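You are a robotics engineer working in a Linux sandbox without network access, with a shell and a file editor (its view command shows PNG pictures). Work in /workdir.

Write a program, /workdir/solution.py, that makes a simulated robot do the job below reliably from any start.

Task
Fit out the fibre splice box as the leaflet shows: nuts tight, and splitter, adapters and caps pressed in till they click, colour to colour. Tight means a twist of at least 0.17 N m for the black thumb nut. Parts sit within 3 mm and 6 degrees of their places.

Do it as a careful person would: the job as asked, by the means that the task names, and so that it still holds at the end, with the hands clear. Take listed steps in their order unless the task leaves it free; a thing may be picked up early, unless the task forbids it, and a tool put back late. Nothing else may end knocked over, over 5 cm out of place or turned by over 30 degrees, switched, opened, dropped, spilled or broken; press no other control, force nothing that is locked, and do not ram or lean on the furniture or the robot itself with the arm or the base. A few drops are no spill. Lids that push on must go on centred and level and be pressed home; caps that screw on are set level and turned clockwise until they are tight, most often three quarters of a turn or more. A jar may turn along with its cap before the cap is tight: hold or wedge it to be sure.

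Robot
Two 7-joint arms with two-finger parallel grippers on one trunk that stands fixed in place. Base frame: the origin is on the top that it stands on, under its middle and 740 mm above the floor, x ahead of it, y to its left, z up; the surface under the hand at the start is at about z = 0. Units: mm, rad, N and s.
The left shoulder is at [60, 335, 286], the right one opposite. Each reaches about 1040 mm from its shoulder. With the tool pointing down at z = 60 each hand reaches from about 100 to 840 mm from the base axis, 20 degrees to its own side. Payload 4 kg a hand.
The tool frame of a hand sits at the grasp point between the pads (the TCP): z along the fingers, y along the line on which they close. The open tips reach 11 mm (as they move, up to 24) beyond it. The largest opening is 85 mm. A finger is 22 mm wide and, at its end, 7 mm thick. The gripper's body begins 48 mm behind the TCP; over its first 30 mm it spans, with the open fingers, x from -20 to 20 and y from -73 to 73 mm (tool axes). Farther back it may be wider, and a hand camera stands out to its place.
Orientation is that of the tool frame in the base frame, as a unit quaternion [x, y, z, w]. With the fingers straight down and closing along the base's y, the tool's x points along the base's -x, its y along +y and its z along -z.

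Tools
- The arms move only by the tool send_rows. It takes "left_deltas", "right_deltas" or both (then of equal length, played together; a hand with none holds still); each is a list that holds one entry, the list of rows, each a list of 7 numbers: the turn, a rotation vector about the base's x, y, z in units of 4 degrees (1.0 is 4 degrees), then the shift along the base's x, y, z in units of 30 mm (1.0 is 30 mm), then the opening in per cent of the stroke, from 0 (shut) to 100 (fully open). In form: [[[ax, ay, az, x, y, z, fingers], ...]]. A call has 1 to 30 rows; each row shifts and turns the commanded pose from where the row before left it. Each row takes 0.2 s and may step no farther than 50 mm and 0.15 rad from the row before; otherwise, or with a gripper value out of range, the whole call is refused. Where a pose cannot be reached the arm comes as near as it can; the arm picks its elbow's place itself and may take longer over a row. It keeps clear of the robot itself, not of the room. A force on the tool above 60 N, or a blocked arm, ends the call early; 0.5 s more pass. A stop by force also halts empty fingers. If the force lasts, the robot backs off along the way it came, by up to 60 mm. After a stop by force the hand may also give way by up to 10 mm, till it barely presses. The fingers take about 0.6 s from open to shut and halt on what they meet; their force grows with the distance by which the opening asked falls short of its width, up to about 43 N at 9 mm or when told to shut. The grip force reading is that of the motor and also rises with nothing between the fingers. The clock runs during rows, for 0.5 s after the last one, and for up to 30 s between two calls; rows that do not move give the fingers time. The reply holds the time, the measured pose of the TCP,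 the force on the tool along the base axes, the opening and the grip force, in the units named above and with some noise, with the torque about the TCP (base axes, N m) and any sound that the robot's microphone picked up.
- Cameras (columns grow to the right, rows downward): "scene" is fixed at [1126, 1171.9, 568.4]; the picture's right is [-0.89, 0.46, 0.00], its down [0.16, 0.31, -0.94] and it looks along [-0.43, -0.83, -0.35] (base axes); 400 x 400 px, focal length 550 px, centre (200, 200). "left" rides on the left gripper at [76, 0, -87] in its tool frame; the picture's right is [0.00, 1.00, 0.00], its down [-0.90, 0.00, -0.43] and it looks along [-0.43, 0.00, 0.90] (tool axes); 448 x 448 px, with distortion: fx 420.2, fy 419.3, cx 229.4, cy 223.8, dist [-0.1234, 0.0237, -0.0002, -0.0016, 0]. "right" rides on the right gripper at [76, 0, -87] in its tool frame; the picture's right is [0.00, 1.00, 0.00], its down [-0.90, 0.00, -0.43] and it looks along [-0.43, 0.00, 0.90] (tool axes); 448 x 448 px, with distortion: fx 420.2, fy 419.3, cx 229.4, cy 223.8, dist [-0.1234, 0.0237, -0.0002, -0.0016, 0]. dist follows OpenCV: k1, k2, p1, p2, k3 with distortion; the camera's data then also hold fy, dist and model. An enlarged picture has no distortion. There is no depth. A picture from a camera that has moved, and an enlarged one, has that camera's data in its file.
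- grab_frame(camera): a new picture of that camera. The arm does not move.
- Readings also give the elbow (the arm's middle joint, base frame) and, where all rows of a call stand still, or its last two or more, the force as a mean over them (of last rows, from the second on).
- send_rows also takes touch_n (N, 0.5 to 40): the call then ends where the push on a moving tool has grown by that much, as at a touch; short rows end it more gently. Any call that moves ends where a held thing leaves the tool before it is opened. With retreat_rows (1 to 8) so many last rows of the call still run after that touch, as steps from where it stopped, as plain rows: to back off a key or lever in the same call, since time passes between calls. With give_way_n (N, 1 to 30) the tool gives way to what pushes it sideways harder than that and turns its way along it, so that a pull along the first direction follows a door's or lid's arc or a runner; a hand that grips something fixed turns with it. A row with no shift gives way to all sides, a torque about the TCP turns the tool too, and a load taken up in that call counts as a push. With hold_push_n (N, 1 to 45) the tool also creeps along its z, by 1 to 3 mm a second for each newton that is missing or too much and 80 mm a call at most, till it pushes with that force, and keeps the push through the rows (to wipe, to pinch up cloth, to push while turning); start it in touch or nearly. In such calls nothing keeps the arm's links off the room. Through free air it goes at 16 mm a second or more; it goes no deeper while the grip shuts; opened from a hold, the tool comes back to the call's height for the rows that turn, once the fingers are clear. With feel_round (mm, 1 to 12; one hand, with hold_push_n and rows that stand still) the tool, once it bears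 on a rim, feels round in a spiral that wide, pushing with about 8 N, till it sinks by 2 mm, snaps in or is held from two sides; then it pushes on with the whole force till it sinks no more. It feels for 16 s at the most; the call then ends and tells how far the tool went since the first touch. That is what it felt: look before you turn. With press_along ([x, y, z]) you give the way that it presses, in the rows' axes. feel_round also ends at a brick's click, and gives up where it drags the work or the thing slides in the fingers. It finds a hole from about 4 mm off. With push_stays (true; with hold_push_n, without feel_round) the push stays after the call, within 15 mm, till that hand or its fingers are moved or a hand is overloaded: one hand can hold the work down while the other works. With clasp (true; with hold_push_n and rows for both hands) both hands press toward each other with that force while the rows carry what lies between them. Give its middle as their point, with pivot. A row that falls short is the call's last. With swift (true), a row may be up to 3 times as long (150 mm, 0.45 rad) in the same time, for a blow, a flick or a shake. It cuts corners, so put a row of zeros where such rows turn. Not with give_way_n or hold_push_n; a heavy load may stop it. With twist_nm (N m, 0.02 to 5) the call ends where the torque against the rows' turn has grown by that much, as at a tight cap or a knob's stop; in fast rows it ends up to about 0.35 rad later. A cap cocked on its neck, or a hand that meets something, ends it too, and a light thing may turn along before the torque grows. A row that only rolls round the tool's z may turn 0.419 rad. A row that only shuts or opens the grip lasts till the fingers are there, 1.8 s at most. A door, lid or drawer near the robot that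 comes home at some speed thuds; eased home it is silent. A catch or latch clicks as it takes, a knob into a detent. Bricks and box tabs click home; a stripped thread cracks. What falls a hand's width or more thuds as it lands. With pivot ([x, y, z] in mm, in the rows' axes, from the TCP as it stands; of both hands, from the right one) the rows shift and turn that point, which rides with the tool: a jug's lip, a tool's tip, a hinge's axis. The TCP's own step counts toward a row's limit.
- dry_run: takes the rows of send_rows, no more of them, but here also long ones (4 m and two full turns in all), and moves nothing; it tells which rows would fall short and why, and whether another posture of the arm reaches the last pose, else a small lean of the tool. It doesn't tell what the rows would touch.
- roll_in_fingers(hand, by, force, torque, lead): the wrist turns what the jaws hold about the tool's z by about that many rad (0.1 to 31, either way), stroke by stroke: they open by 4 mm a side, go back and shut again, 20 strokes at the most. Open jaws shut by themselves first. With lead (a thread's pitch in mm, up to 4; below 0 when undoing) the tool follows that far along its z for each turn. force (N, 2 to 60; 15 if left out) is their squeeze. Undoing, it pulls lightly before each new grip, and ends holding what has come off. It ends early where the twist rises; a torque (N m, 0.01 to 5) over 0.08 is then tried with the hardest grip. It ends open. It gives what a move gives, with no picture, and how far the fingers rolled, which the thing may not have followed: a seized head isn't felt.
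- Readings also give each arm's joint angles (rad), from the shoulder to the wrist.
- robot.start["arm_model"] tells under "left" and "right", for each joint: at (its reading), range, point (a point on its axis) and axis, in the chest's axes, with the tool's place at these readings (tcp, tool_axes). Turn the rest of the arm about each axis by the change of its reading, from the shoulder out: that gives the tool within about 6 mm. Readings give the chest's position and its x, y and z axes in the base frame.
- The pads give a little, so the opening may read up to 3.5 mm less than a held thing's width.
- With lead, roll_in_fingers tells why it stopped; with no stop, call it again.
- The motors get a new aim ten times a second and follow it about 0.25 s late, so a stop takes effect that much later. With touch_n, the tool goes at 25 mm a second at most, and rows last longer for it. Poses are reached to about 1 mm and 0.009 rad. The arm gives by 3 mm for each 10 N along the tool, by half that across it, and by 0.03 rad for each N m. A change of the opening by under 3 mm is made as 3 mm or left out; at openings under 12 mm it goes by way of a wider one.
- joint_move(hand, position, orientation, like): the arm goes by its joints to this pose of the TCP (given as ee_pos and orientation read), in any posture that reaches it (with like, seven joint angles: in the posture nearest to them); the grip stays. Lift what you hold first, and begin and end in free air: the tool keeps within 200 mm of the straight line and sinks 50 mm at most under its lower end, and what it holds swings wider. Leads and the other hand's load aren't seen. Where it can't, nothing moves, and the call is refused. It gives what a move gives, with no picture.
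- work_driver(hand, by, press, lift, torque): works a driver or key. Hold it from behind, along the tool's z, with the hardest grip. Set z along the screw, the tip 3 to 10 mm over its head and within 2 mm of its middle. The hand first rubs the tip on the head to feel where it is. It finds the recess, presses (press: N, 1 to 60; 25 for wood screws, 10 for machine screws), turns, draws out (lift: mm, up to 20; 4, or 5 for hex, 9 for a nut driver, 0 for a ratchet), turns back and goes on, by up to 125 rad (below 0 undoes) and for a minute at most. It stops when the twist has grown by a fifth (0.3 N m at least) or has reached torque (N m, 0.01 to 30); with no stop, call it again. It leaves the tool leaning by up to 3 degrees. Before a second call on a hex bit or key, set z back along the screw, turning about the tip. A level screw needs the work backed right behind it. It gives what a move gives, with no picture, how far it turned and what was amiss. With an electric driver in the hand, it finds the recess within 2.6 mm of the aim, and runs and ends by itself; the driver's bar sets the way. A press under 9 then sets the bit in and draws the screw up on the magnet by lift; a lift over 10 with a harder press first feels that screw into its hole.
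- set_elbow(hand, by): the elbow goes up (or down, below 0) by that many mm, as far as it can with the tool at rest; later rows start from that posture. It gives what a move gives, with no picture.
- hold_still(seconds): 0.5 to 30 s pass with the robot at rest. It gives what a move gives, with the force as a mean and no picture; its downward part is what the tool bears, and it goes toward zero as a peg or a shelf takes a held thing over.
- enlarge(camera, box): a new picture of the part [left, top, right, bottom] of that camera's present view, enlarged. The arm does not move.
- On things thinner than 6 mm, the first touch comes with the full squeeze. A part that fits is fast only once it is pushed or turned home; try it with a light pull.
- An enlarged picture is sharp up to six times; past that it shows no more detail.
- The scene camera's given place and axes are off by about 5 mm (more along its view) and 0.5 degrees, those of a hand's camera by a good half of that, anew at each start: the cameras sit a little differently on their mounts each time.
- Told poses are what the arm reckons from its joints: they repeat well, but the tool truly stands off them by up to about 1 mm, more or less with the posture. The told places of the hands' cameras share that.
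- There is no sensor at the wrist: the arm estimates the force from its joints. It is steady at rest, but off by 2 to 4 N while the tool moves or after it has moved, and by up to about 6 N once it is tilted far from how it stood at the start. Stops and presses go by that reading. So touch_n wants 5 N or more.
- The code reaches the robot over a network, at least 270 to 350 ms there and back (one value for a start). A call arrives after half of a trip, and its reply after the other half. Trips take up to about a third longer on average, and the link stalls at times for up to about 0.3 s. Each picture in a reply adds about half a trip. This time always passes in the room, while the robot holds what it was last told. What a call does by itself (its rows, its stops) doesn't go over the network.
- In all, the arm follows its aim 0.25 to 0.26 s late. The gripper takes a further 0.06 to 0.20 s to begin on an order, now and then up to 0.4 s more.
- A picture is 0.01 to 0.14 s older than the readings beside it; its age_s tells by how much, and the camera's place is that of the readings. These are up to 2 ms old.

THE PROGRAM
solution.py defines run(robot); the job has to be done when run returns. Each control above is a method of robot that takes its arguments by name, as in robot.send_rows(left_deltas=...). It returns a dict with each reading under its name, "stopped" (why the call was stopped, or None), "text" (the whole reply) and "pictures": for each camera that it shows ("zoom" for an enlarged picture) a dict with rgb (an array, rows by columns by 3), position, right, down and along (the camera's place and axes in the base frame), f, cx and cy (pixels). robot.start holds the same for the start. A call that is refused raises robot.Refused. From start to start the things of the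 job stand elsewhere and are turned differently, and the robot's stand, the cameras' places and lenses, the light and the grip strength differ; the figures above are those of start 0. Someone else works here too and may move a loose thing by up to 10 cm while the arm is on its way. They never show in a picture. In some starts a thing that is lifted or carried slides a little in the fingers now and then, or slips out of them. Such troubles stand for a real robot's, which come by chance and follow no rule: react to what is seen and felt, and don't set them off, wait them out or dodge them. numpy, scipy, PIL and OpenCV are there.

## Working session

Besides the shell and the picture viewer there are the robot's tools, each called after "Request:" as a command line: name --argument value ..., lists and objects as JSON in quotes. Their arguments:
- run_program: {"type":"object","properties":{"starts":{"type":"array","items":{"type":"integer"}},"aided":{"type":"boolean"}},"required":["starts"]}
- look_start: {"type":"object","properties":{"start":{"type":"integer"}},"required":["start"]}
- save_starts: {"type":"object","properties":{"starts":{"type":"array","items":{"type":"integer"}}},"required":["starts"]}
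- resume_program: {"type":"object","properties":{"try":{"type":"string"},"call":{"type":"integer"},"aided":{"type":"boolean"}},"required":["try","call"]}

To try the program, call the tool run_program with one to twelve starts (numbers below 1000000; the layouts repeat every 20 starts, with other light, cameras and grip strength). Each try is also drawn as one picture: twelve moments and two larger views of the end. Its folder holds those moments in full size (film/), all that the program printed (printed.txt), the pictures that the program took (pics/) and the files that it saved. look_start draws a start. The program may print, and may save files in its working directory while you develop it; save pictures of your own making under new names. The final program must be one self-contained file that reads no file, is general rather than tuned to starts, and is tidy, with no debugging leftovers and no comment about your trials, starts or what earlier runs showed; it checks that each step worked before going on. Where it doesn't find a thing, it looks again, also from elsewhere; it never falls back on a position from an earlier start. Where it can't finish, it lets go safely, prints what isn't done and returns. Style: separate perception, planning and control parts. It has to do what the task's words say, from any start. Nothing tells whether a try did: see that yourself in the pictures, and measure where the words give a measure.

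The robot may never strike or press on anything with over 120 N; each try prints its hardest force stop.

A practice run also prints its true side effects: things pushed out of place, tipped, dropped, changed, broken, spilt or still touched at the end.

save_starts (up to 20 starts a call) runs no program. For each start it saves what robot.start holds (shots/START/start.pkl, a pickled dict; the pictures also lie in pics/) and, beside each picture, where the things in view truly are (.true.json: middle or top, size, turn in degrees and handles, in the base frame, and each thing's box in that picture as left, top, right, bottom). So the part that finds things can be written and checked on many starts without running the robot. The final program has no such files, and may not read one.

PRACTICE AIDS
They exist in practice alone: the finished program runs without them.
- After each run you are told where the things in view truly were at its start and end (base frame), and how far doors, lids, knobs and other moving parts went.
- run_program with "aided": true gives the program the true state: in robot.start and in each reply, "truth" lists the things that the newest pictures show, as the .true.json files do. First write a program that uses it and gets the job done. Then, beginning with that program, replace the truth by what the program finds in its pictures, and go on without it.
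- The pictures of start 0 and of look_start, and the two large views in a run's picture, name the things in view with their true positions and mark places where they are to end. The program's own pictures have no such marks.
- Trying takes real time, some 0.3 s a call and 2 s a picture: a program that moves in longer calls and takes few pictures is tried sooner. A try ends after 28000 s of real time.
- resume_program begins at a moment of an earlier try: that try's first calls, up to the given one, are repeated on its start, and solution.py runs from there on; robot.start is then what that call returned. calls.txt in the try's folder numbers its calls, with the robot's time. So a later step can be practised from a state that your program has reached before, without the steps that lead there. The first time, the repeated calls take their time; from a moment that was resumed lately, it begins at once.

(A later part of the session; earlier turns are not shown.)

```bash
cd /workdir; sed -n 1,420p src/40_control.py
```

```text
# ======================================================================================
# Control
# ======================================================================================

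FULL_GAP = 85.2
TOUCH = 8           # N
HARDEST = 48        # N
GIVE = 0.4          # mm that the arm gives for each N, at the least
THREAD = 1.1        # mm that a nut sinks in a turn
PATIENCE = 10       # tries at one step
TWISTS = (0.22, 0.3)    # N m: to run a nut down, and then to make sure of it


class Trouble(Exception):
    """Something did not go as planned; the step may be tried again."""


class Lost(Trouble):
    """A thing is no longer where it was last known to be."""

    def __init__(self, thing, how):
        super().__init__(f"the {thing.shape.name} {how}")
        self.thing = thing


def around(thing, margin):
    """The corners of a block that holds the thing with a margin."""
    low, high = thing.shape.corners.min(axis=0) - margin, thing.shape.corners.max(axis=0) + margin
    return apply(thing.pose, list(itertools.product(*zip(low, high))))


class Arm:
    """One arm with its gripper and camera, and what it holds. `aim` is the pose that it was last told."""

    def __init__(self, robot, readings, hand):
        self.robot, self.readings, self.hand = robot, readings, hand
        self.reach, self.camera = Reach(robot.start, hand), Camera()
        self.lens = robot.start["pictures"][hand]
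        axes = np.array([self.lens[name] for name in ("right", "down", "along")]).T
        self.mount = inverse(self.pose) @ frame(axes, self.lens["position"])
        self.aim, self.opening = self.pose, self.gap
        self.shape = self.grip = None
        self.taken_from = None  # the pose that the held part had when the fingers shut on it
        self.snapped = False    # whether a snap has been heard since this was last cleared
        self.trail = deque(maxlen=5)    # the ends of its last routes

    def reading(self, name):
        return np.array(self.readings[f"{self.hand}_{name}"], float)

    @property
    def pose(self):
        return frame(Rotation.from_quat(self.reading("orientation")).as_matrix(), self.reading("ee_pos"))

    @property
    def gap(self):
        return float(self.reading("finger_gap"))

    @property
    def held(self):
        return Thing(self.shape, self.pose @ inverse(self.grip.tool))

    @property
    def body(self):
        return gripper(self.pose, self.grip.width - 1 if self.grip else self.gap)

    def call(self, control, **arguments):
        try:
            reply = getattr(self.robot, control)(**arguments)
        except self.robot.Refused as refusal:
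            raise Trouble(f"the robot refused {control}: {refusal}") from refusal
        self.readings.update(reply)
        self.snapped |= "snap" in reply["text"]
        return reply

    # ---- Moving ----

    def rows(self, poses):
        rows = []
        for before, after in zip([self.aim, *poses], poses):
            change = Rotation.from_matrix(after[:3, :3] @ before[:3, :3].T).as_rotvec(degrees=True)
            rows.append([*(change / 4).tolist(), *((after - before)[:3, 3] / 30).tolist(), 100 * min(self.opening / FULL_GAP, 1)])
        return {f"{self.hand}_deltas": [rows]}

    def can_follow(self, poses):
        some = poses[::-math.ceil(len(poses) / 30)][::-1]
        try:
            return "fall short" not in self.robot.dry_run(**self.rows(some))["text"]
        except self.robot.Refused:
            return False

    def send(self, poses, **options):
        """Moves through the poses and gives the last reply. Any stop but an asked-for touch is trouble."""
        for first in range(0, len(poses), 30):
            some = poses[first:first + 30]
            reply = self.call("send_rows", **self.rows(some), **options)
            touched = "as much as was asked" in (reply["stopped"] or "")
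            fault = "out of reach" if "out of reach" in reply["text"] else not touched and reply["stopped"]
            if touched:
                self.aim = at_height(some[-1], self.pose[2, 3]) if some[-1][2, 2] < -0.99 else self.pose
            else:
                self.aim = self.pose if fault else some[-1]
            self.check_hold()
            if fault:
                raise Trouble(f"the {self.hand} arm {fault}")
            if touched:
                break
        return reply

    def glide(self, poses):
        """Moves through free air, and learns from where it arrives how far the arm stands off its aim."""
        self.send(poses + poses[-1:])
        self.aim = self.aim @ twist(0.5 * untwist(inverse(self.aim) @ self.pose))

    def raise_elbow(self):
        sag = self.reach.elbow_height(self.pose) - self.reading("elbow")[2]
        if sag > 45:
            self.call("set_elbow", hand=self.hand, by=float(sag))

    def follow(self, route):
        """Goes along a route. The elbow sinks towards the leaflet as the tool leans over, so it is put up on the way."""
        for _, poses in itertools.groupby(route, key=lambda pose: angle_between(pose[:3, 2], -Z) // 32):
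            self.glide(list(poses))
            self.raise_elbow()
        self.trail.append(route[-1])

    def move(self, goal, row_shift=25):
        self.glide(line(self.aim, goal, row_shift))

    def feel(self, poses, touch=TOUCH):
        """Moves through the poses, and tells whether the tool met something on the way. It is left unloaded."""
        if self.send(poses + poses[-1:], touch_n=touch)["stopped"]:
            return True
        held_up = self.pose[2, 3] > self.aim[2, 3] + 2
        if held_up:
            self.send([at_height(self.aim, self.pose[2, 3])])
        return held_up

    def press(self, lowest_height):
        """Pushes down harder and harder, until something snaps or the tool has sunk below a height.

        Under load the arm also strays outward, which would cock the part, so the aim follows the sideways force."""
        start, place = self.aim, self.pose[:3, 3]
        inward = unit((self.reach.shoulder - place) * (1, 1, 0))
        for _ in range(24):
            force = self.reading("wrist_force")
            if self.snapped or self.pose[2, 3] < lowest_height or force[2] > HARDEST:
                break
            down = min(4, GIVE * (HARDEST + 6 - force[2]))
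            aside = 0.15 * down * inward + 0.3 * force + 0.3 * (place - self.pose[:3, 3])
            self.send(line(self.aim, shift(*aside[:2], -down) @ self.aim, 3))
        self.send(line(self.aim, at_height(start, self.pose[2, 3]), 10))

    def withdraw(self, height):
        """Draws the hand out from among the things, along its fingers or else straight up."""
        length = min(height - self.aim[2, 3], 100)
        for goal in (backed(self.aim, length), raised(self.aim, length), backed(self.aim, length / 2)) if length > 5 else ():
            if goal[2, 3] > self.aim[2, 3] - 5 and self.can_follow(line(self.aim, goal)):
                self.move(goal)
                return

    @property
    def flipped(self):
        """Whether the shoulder is bent backward, in which posture it soon comes to its end."""
        return self.reading("joint angles")[1] < 0

    def unflip(self):
        """Takes the same pose with the shoulder bent forward. The hand swings about on the way."""
        angles = self.reading("joint angles")
        angles[:3] = angles[0] - math.copysign(math.pi, angles[0]), -angles[1], angles[2] - math.copysign(math.pi, angles[2])
        self.call("joint_move", hand=self.hand, position=self.reading("ee_pos").tolist(),
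                  orientation=self.reading("orientation").tolist(), like=angles.tolist())
        self.aim = self.pose

    # ---- Holding ----

    def set_opening(self, opening):
        self.opening = opening
        self.send([self.aim])

    def fits(self, grip, tolerance):
        return abs(self.gap + 0.8 - grip.width) < tolerance

    def check_hold(self):
        if self.shape and not self.fits(self.grip, 4):
            lost, self.shape, self.grip = self.held, None, None
            raise Lost(lost, "left the fingers")

    def take(self, thing, grip):
        """Shuts the fingers on a part; tells whether it is between them, and else opens them again."""
        opening = self.opening
        self.set_opening(0)
        if self.fits(grip, 2.5):
            self.shape, self.grip = thing.shape, replace(grip, tool=inverse(thing.pose) @ self.pose)
            self.taken_from = thing.pose
        else:
            self.set_opening(opening)
        return self.shape is not None

    def let_go(self, play=8):
        width, self.shape, self.grip = self.grip.width, None, None
        self.set_opening(width + play)

    # ---- Looking ----

    def look(self, points=None):
        """A view of the camera's whole field, or enlarged to these points."""
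        size = self.lens["rgb"].shape[0]
        box = [0, 0, size, size]
        if points is not None:
            local = apply(inverse(self.pose @ self.mount @ self.camera.correction), points)
            flat = local[:, :2] / np.maximum(local[:, 2:], 1)
            flat *= 1 + self.lens.get("dist", [0])[0] * np.minimum((flat ** 2).sum(axis=1, keepdims=True), 1)
            pixels = flat * self.lens["f"] + (self.lens["cx"], self.lens["cy"])
            side = int(np.clip(np.ptp(pixels, axis=0).max(), 80, size))
            left, top = np.clip((pixels.min(axis=0) + pixels.max(axis=0) - side) / 2, 0, size - side).astype(int).tolist()
            box = [left, top, left + side, top + side]
        return View(self.robot.enlarge(camera=self.hand, box=box)["pictures"]["zoom"], self.camera, self.body)

    def measure_held(self, tolerance=2.2):
        """Finds where the part sits in the fingers, which has to be about where it was thought to sit."""
        thing = fit_held(self.look(around(self.held, 12)), self.held, self.pose)
        if thing is None or has_slid(self.held, thing, tolerance):
            raise Trouble(f"the {self.shape.name} has slid in the fingers")
        self.grip = replace(self.grip, tool=inverse(thing.pose) @ self.pose)


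class Bench:
    """The two arms, what is known of the things on the table, and the moves that find them."""

    # Places and headings for a look over the table, as for the left hand; each survey takes the next set.
    SURVEYS = (((390, 100, 180), (340, 30, 90), (590, 30, 90), (600, 300, 90), (450, 330, 150)),
               ((330, 230, 200), (420, 120, 130), (520, 0, 60), (660, 130, 90), (560, 400, 120), (360, 400, 170)))

    def __init__(self, robot):
        readings = dict(robot.start)
        self.arms = {hand: Arm(robot, readings, hand) for hand in HANDS}
        self.reaches = {hand: arm.reach for hand, arm in self.arms.items()}
        self.surveys = itertools.cycle(self.SURVEYS)
        self.box = self.table = None
        self.fixtures, self.stock = [], []
        self.mistakes = []  # parts that were taken to lie where something else lies
        self.fitted = []    # in the box's frame

    def other(self, arm):
        return next(other for other in self.arms.values() if other is not arm)

    def contents(self):
        return [item.at(self.box.pose @ item.pose) for item in self.fitted]

    def known(self):
        return [self.box, *self.contents(), *self.fixtures]

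    def things(self, without=None):
        return [thing for thing in self.known() + self.stock if thing is not without]

    def room(self, without=None):
        return Room(self.things(without))

    # ---- Getting about ----

    def route(self, arm, goal, opening=None, beside=False, then=()):
        """A way to a pose in free air from which the arm can go on through the poses `then`, or None.

        Unless the hands are to meet, the other one first makes room."""
        other = self.other(arm)
        if not beside and distance(other.pose, self.parking(other)) > 20:
            self.park(other)
        carried = [gripper(np.eye(4), max(arm.gap, opening or 0))]
        if arm.shape:
            carried.append(Thing(arm.shape, inverse(arm.grip.tool)))
        things = [other.body] + (self.things() if self.box else [])
        ways = routes(arm.reach, arm.aim, arm.reading("joint angles")[6] * arm.reach.side, goal, carried, Room(things),
                      CARRYING_SHIFT if arm.shape else ROW_SHIFT)
        return next((poses for poses in itertools.islice(ways, 4) if arm.can_follow([*poses, *then])), None)

    def try_travel(self, arm, goal, opening=None, beside=False, then=()):
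        poses = self.route(arm, goal, opening, beside, then)
        if poses:
            arm.opening = opening or arm.opening
            arm.follow(poses + [goal])
        return bool(poses)

    def travel(self, arm, goal, opening=None, beside=False):
        if not self.try_travel(arm, goal, opening, beside):
            raise Trouble(f"the {arm.hand} hand found no way to {goal[:3, 3].round()}")

    @staticmethod
    def parking(arm):
        return fingers_down(470, 480 * arm.reach.side, 320, 120 * arm.reach.side)

    def back_out(self, arm):
        """Takes a hand that is hemmed in back along the way it came, until it has a way on to its parking place."""
        trail = list(arm.trail)
        while trail and not self.route(arm, self.parking(arm), beside=True):
            self.try_travel(arm, trail.pop(), beside=True)

    def park(self, arm):
        self.back_out(arm)
        self.travel(arm, self.parking(arm), beside=True)
        if arm.flipped and not arm.shape:
            arm.move(raised(arm.aim, 80))
            arm.unflip()
            self.travel(arm, self.parking(arm), beside=True)

    # ---- Looking ----

    def view_from(self, arm, pose, thing=None):
        """A list with the view from a pose, enlarged to the thing if one is given. It is empty if there is no such view."""
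        if thing and in_sight((pose @ arm.mount)[:3, 3], apply(thing.pose, thing.shape.corners), self.known()).mean() < 0.3:
            return []
        return [arm.look(thing and around(thing, 16))] if self.try_travel(arm, pose, FULL_GAP) else []

    def survey(self, wanted):
        """Looks over the whole table for the box, the fixtures and the wanted shapes."""
        for arm in self.arms.values() if self.box is None else ():
            arm.move(at_height(arm.aim, 340), ROW_SHIFT)
        for arm in self.arms.values():
            if arm.flipped:
                self.park(arm)
        places = next(self.surveys)
        views = [view for arm in self.arms.values() for x, y, yaw in places
                 for view in self.view_from(arm, fingers_down(x, y * arm.reach.side, 340, yaw * arm.reach.side))]
        for arm in self.arms.values():
            own = [view for view in views if view.camera is arm.camera]
            if own:
                arm.camera.table_hue = table_hue(own)
        box = find_box(views, self.fitted)
        if box is None:
            raise Trouble("the box was not found")
        self.box = box
        if self.table is None:
            self.learn_bench(views)
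        self.stock = take_stock(views, TableMap(views), wanted, self.known(), self.mistakes)

    def learn_bench(self, views):
        """Finds the fixtures in the first survey, and sets the cameras right by the box."""
        board = find_board(TableMap(views), self.box)
        if board is None:
            self.box = None
            raise Trouble("the leaflet's board was not found")
        self.fixtures = [board]
        for arm in reversed(self.arms.values()):
            self.calibrate(arm)
        self.table = TableMap(views)
        board = find_board(self.table, self.box) or board
        self.fixtures = [thing for thing in (board, find_rack(self.table, views, self.box, board)) if thing]

    def calibrate(self, arm):
        (x, y), side = self.box.pose[:2, 3], arm.reach.side
        views = [view for dx, dy, z, yaw in ((40, 50, 190, 70), (40, -50, 190, 70), (0, 0, 160, 160), (20, 0, 190, 250))
                 for view in self.view_from(arm, fingers_down(x + dx, y + dy * side, z, yaw * side))]
        box = learn_mount(arm.camera, views, self.box)
        if box is None:
            raise Trouble(f"the {arm.hand} camera did not see the box well")
        self.box = box

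    def look_round(self, place, thing=None):
        """Up to three views of a place from different sides."""
        views = []
        for arm in sorted(self.arms.values(), key=lambda arm: arm.reach.crossing(shift(*place))):
            tried = []
            for pose in viewpoints(arm.reach, place):
                new = all(angle_between(pose[:3, 0], view.gripper.pose[:3, 0]) > 55 for view in views) \
                    and all(distance(pose, other) > 70 or angle_between(pose[:3, 0], other[:3, 0]) > 30 for other in tried)
                if new and len(views) < 3 and len(tried) < 6:
                    views += self.view_from(arm, pose, thing)
                    tried.append(pose)
        return views

    def search(self, shape, place):
        """Looks for a part round about a place, and puts it back into the stock if it is there."""
        views, others = self.look_round(place), self.things()
        lying = next(iter(take_stock(views, self.table, [shape], others, self.mistakes)), None)
        found = reconsider(views, lying, Thing(shape, shift(*place[:2], 20)), others, 160)
        if found:
            self.stock.append(found)

    def inspect(self, arm, tool, thing):
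        """Looks closely at a part from both sides of a grip; gives it as it is seen, or None."""
        behind = backed(tool, LOOK_BACK)
        sides = sorted((behind @ shift(0, aside, 0) for aside in (35, -35)), key=partial(distance, arm.pose))
        views = [view for pose in sides for view in self.view_from(arm, pose, thing)]
        views = views or self.view_from(arm, behind, thing) or self.look_round(thing.pose[:3, 3], thing)
        lying = None if thing.seen_in else recognise(views, thing, self.known())
        return reconsider(views, lying, thing, self.things(without=thing), 20)

    def measure_box(self, view, covers):
        """The box as this view shows it, with the errors of its camera."""
        others = self.contents() + covers
        box, support = fit([view], self.box, slack((3, 3, 0.7), (0.1, 0.1, 1)), others=others, reaches=(2.5, 1.5, 0.8, 0.5, 0.3))
        if support < 0.5:
            raise Lost(self.box, "is not where it was")
        self.box = box.at(levelled(box.pose))
        return box


class Job(Bench):
    """The moves that fit the parts."""

    def __init__(self, robot):
        super().__init__(robot)
        self.steps = leaflet()     # those still to do
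        self.spoilt = []    # picks that have failed in the present step
        self.begun = False  # whether the present step's part may have been left in its place

    # ---- Fetching a part ----

    def choose_pick(self, thing, step, room):
        """The best way to pick the thing up that the arm can follow and that has not failed before, or None."""
        poses = {hand: arm.aim for hand, arm in self.arms.items()}
        refused = []
        for pick in picks(thing, self.box.pose @ step.seat, self.reaches, room, poses):
            if len(refused) < 12 and not any(pick.resembles(other, 18) for other in self.spoilt + refused):
                if self.route(self.arms[pick.hand], backed(pick.tool, LOOK_BACK), FULL_GAP, then=[pick.tool, raised(pick.tool, LIFT)]):
                    return pick
                refused.append(pick)
        return None

    def sight(self, thing, step):
```

```bash
cd /workdir; sed -n 420,731p src/40_control.py
```

```text
    def sight(self, thing, step):
        """Looks at the thing from close by, until a pick has been planned from where it was looked at."""
        looked = None
        for _ in range(4):
            pick = self.choose_pick(thing, step, self.room(without=thing))
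            if looked and (pick is None or pick.resembles(looked, 50)):
                break
            looked = pick or self.choose_pick(thing, step, Room(self.fixtures))
            if looked is None:
                break
            seen = self.inspect(self.arms[looked.hand], looked.tool, thing)
            if seen is None:
                raise Lost(thing, "is not where it was")
            if seen.shape is not thing.shape:
                self.mistakes.append(thing)
                self.stock[self.stock.index(thing)] = seen
                raise Trouble(f"what looked like a {thing.shape.name} is a {seen.shape.name}")
            thing.pose = seen.pose
        if pick is None or len(self.spoilt) > 2:
            self.spoilt.clear()
            if looked:
                self.drag_free(thing)
            raise Lost(thing, "could not be taken hold of where it lay")
        return pick

    def drag_free(self, thing):
        """Slides a part away from what is around it, with the shut fingers pressed lightly on its top."""
        for hand, tool, step in itertools.islice(drags(thing, self.reaches, self.room(without=thing)), 5):
            arm = self.arms[hand]
            if self.try_travel(arm, backed(tool, LOOK_BACK), then=[tool]):
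                arm.set_opening(0)
                arm.move(backed(tool, 20))
                arm.feel(line(arm.aim, tool, 3) + line(tool, raised(tool, -5), 2), 6)
                pressed = raised(arm.aim, -2.5)
                arm.send([pressed] * 2 + line(pressed, shift(*step) @ pressed, 3), touch_n=20)
                arm.move(raised(arm.aim, 6), 2)
                return

    def pick_up(self, step):
        thing = min(self.in_stock(step.shape), key=lambda thing: distance(thing.pose, self.box.pose @ step.seat))
        pick = self.sight(thing, step)
        arm = self.arms[pick.hand]
        self.spoilt.append(pick)
        self.travel(arm, backed(pick.tool, NEAR), pick.opening)
        arm.move(backed(pick.tool, 28))
        if arm.feel(line(arm.aim, pick.tool, 4.5)) or not arm.take(thing, pick.grip):
            raise Lost(thing, "did not come between the fingers")
        self.stock.remove(thing)
        if not pick.grip.makeshift:
            arm.measure_held(6)
        aside = way_out(self.room(), [arm.held, arm.body])
        if aside.any():
            arm.move(shift(*aside[:2], 3) @ arm.aim, 5)
        arm.move(raised(arm.aim, LIFT), 20)
        self.spoilt.clear()
        return arm

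    def offer(self, giver, taker):
        """Brings the two hands together for a handover; gives the grip that the taker is to use, or None."""
        room = self.room()
        places = meeting_places(self.table, room, giver.reach)
        for grip in handover_grips(giver.shape, giver.grip):
            for pose in itertools.islice(handover_poses(giver.reach, taker.reach, room, places, giver.grip, grip), 3):
                if self.try_travel(giver, pose @ giver.grip.tool) and \
                        self.try_travel(taker, backed(pose @ grip.tool, 70), FULL_GAP, beside=True):
                    return grip
        return None

    def hand_over(self, giver):
        """Passes the part to the other hand, which takes it from its top; gives the arm that then holds it."""
        taker = self.other(giver)
        for _ in range(2):
            grip = self.offer(giver, taker)
            if grip is None:
                break
            giver.measure_held()
            view = taker.look(around(giver.held, 9))
            guess = sweep(view, giver.held, slack((2.5, 2.5, 0), (0, 0, 0)), 0.7, taker.pose[:3, :3], [giver.body])[0]
            thing, _ = fit([view], guess, slack((1, 1, 1), (0.7, 0.7, 0.7)), others=[giver.body], reaches=(1.5, 1, 0.6, 0.4))
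            thing = face_up([view], thing, [giver.body])
            if thing.pose[:3, 2] @ giver.held.pose[:3, 2] < 0:
                giver.grip = giver.grip.turned(UPSIDE_DOWN)
            if angle_between((thing.pose @ grip.tool)[:3, 2], taker.aim[:3, 2]) > 20:
                continue
            taker.opening = grip.width + 10
            taker.move(backed(thing.pose @ grip.tool, 28))
            if taker.feel(line(taker.aim, thing.pose @ grip.tool, 4.5)) or not taker.take(thing, grip):
                taker.move(backed(taker.aim, 70))
                giver.send([giver.aim])
                continue
            giver.let_go(14)
            giver.move(backed(giver.aim, 80))
            taker.measure_held(6)
            return taker
        return giver

    def set_down(self, arm):
        """Sets the held part down on a free piece of the table, or else back where it lay."""
        self.back_out(arm)
        room, shape = self.room(), arm.shape
        poses = list(itertools.islice(settings_down(arm.reach, room, free_places(self.table, room, arm.reach), shape, arm.grip), 8))
        for pose in poses + [arm.taken_from] * (lowest(Thing(shape, arm.taken_from)) < 3):
            tool = pose @ arm.grip.tool
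            tool = raised(tool, max(0, 2 - lowest(gripper(tool, arm.grip.width))))
            if self.try_travel(arm, raised(tool, LIFT), then=[tool]):
                arm.move(raised(tool, 20))
                arm.feel(line(arm.aim, raised(tool, -3), 2.5), 6)
                self.stock.append(Thing(shape, pose))
                arm.let_go(12)
                arm.withdraw(arm.aim[2, 3] + LIFT)
                return
        raise Trouble(f"there is no room to set the {shape.name} down")

    def placings(self, arm, step):
        return placings(arm.reach, self.room(), self.box.pose @ step.seat, arm.shape, arm.grip)

    def fetch(self, step):
        """Gives the arm that holds the step's part ready to go in."""
        for _ in range(4):
            arm = self.pick_up(step)
            if not any(self.placings(arm, step)):
                arm = self.hand_over(arm)
            if any(self.placings(arm, step)):
                return arm
            self.set_down(arm)
        raise Trouble(f"the {step.shape.name} could not be turned the right way")

    # ---- Fitting a part ----

    def line_up(self, arm, step):
        """Brings the held part over its place, looks at both, and gives the tool's pose for the part on its seat."""
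        for _, tool in itertools.islice(self.placings(arm, step), 4):
            seat = inverse(self.box.pose) @ tool @ inverse(arm.grip.tool)
            if self.try_travel(arm, at_height(tool, LOOK_HEIGHT), then=[tool]):
                arm.measure_held()
                goal = self.measure_box(arm.look(), [arm.held]).pose @ seat @ arm.grip.tool
                if arm.grip.lets_in(arm.shape):
                    return goal
                break
        raise Trouble(f"the {step.shape.name} could not be brought over its place")

    @staticmethod
    def insert(arm, goal, step):
        """Lowers the held part into its place, and presses it if that is its way; tells whether it has gone in."""
        for aside in ((0, 0), (1, 0), (-1, 0), (0, 1), (0, -1), (1, 1), (-1, -1), (1, -1), (-1, 1)):
            target = shift(*aside, 0) @ goal
            arm.move(raised(target, step.entry + 4))
            for touch in (TOUCH, 1.5 * TOUCH):
                if not arm.feel(descent(target, step, arm.aim[2, 3] - goal[2, 3]), touch):
                    return False
                if arm.pose[2, 3] - goal[2, 3] < step.inside:
                    if step.fixing == "press":
                        arm.press(goal[2, 3] - 1.5)
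                    return step.fixing != "press" or arm.snapped or arm.pose[2, 3] - goal[2, 3] < 2.5
                target = shift(*(goal - arm.pose)[:2, 3], 0) @ target
        return False

    @staticmethod
    def roll(arm, step, angle, torque):
        """Turns the nut between the fingers; gives how far it went and whether it got tight."""
        reply = arm.call("roll_in_fingers", hand=arm.hand, by=angle, force=30, torque=torque, lead=THREAD)
        arm.aim, arm.opening = arm.pose, max(arm.gap, 36)
        if "nothing" in reply["text"]:
            raise Lost(Thing(NUT, arm.pose), "left the fingers")
        arm.move(at_height(arm.aim, (step.seat @ GRIPS["nut"][0].tool)[2, 3] + 2.5))
        return reply["fingers rolled"], "twist" in reply["text"]

    def screw_down(self, arm, step):
        """Turns the nut on its stud until it is tight; tells whether it ran down the whole thread."""
        arm.shape, arm.grip, turned = None, None, 0
        for _ in range(5):
            angle, tight = self.roll(arm, step, 15, TWISTS[0])
            turned += angle
            if tight:
                self.roll(arm, step, 0.5, TWISTS[1])
                return turned * THREAD / math.tau > step.tight - 1
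        raise Trouble("the thumb nut does not get tight")

    def has_snapped(self):
        return any(arm.snapped for arm in self.arms.values())

    def press_on_top(self, arm, step):
        """Touches a part's top with the shut fingers and pushes it home if need be; tells whether it is home."""
        top = max(solid.bounds[1][2] for solid in step.shape.solids if solid.bounds[0][1] < 0 < solid.bounds[1][1])
        goal = fingers_down(*apply(self.box.pose @ step.seat, (0, 0, top + finger_reach(0))), heading(-arm.aim[:3, 0]))
        arm.move(raised(goal, step.entry + 25))
        arm.set_opening(0)
        met = arm.feel(descent(goal, step, step.entry + 25)) and arm.pose[2, 3] - goal[2, 3] < step.inside + 1
        if met and step.fixing == "press":
            arm.press(goal[2, 3] - 3)
        home = met and abs(arm.pose[2, 3] - goal[2, 3]) < (3.5 if step.fixing == "lay" else 2)
        arm.move(raised(goal, step.entry + 25))
        return home

    def sees_in_place(self, arm, step, heights=(0,)):
        """Whether the hand's camera shows the part on its seat, or at one of these heights above it."""
        arm.withdraw(max(LOOK_HEIGHT, step.seat[2, 3] + 105))
        view = arm.look()
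        box = self.measure_box(view, [Thing(step.shape, self.box.pose @ step.seat)])
        others = [box] + [item.at(box.pose @ item.pose) for item in self.fitted]
        return any(is_on_seat(view, Thing(step.shape, raised(box.pose @ step.seat, height)), others) for height in heights)

    def finish(self, arm, step):
        """Fixes and lets go of a part that is in its place, and makes sure of it by ear, eye or touch."""
        if step.fixing == "screw":
            fast = self.screw_down(arm, step)
        else:
            fast = arm.shape and (self.has_snapped() or step.fixing != "press")
        if arm.shape:
            arm.let_go()
        if not (fast and self.sees_in_place(arm, step)) and not self.press_on_top(arm, step):
            raise Lost(Thing(step.shape, self.box.pose @ step.seat), "is not on its seat")
        if step.fixing == "press" and not self.has_snapped():
            self.begun = False
            raise Lost(Thing(step.shape, self.box.pose @ step.seat), "did not click")

    def put(self, arm, step):
        self.begun = True
        for _ in range(2):
            goal = self.line_up(arm, step)
            if self.insert(arm, goal, step):
                self.finish(arm, step)
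                return
            arm.move(at_height(arm.aim, LOOK_HEIGHT))
        raise Trouble(f"the {step.shape.name} does not go in")

    def take_up(self, step):
        """Finishes with a part that has been left in its place; tells whether there was one."""
        grip, seat = GRIPS[step.shape.kind][0], self.box.pose @ step.seat
        for arm in sorted(self.arms.values(), key=lambda arm: arm.reach.crossing(seat)):
            for _, tool in itertools.islice(placings(arm.reach, self.room(), seat, step.shape, grip), 3):
                if self.try_travel(arm, at_height(tool, LOOK_HEIGHT), grip.width + 12, then=[tool]):
                    if not self.sees_in_place(arm, step, np.arange(0, step.tight + 3, 3)):
                        return False
                    goal = self.box.pose @ inverse(seat @ inverse(step.seat)) @ tool
                    if step.fixing == "screw":
                        arm.move(raised(goal, step.entry + 15))
                        arm.feel(line(arm.aim, raised(goal, 3), 4.5))
                    self.finish(arm, step)
                    return True
        return False

    # ---- The whole job ----

    def recover(self):
        """Draws both hands back into free air, and sets down whatever they hold."""
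        for arm in sorted(self.arms.values(), key=lambda arm: arm.shape is not None):
            arm.raise_elbow()
            arm.withdraw(LOOK_HEIGHT)
            if arm.shape:
                self.set_down(arm)

    def start_over(self):
        self.begun = False
        for arm in self.arms.values():
            arm.snapped = False

    def in_stock(self, shape):
        return [thing for thing in self.stock if thing.shape is shape]

    def has_all(self, shape):
        return len(self.in_stock(shape)) >= sum(step.shape is shape for step in self.steps)

    def attempt(self, step, trouble, afresh):
        """Gets over the last trouble, if there was one, and tries the step."""
        lost = getattr(trouble, "thing", None)
        if trouble:
            self.stock = [thing for thing in self.stock if thing is not lost]
            self.recover()
        if afresh or self.table is None or (lost and lost.shape is BOX):
            self.survey([step.shape for step in self.steps])
        if self.begun and self.take_up(step):
            return
        self.start_over()
        if lost and lost.shape is not BOX and not self.has_all(lost.shape):
            self.search(lost.shape, lost.pose[:3, 3])
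        if not self.has_all(step.shape) and not afresh:
            self.survey([step.shape for step in self.steps])
        if not self.has_all(step.shape):
            self.search(step.shape, self.box.pose[:3, 3])
        if not self.in_stock(step.shape):
            raise Trouble(f"the {step.shape.name} was not found")
        self.put(self.fetch(step), step)

    def work(self):
        """Does the steps in their order, and gives up when one of them has failed too often."""
        trouble, failures = None, 0
        while self.steps and failures < PATIENCE:
            try:
                self.attempt(self.steps[0], trouble, afresh=failures % 3 == 2)
            except (Trouble, ArithmeticError, ValueError, cv2.error) as error:
                print(f"Trying again: {error}.")
                trouble, failures = error, failures + 1
            else:
                step = self.steps.pop(0)
                self.fitted.append(Thing(step.shape, step.seat))
                self.spoilt, self.begun, trouble, failures = [], False, None, 0

    def leave(self):
        """Lets go of whatever is held, and takes the hands away from the work."""
        for action in (self.recover, *(partial(self.park, arm) for arm in self.arms.values())):
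            try:
                action()
            except Trouble as error:
                print(f"While leaving: {error}.")


def run(robot):
    job = Job(robot)
    job.work()
    job.leave()
    print("Not done: " + ", ".join(step.shape.name for step in job.steps) if job.steps else "The splice box is fitted out.")
```

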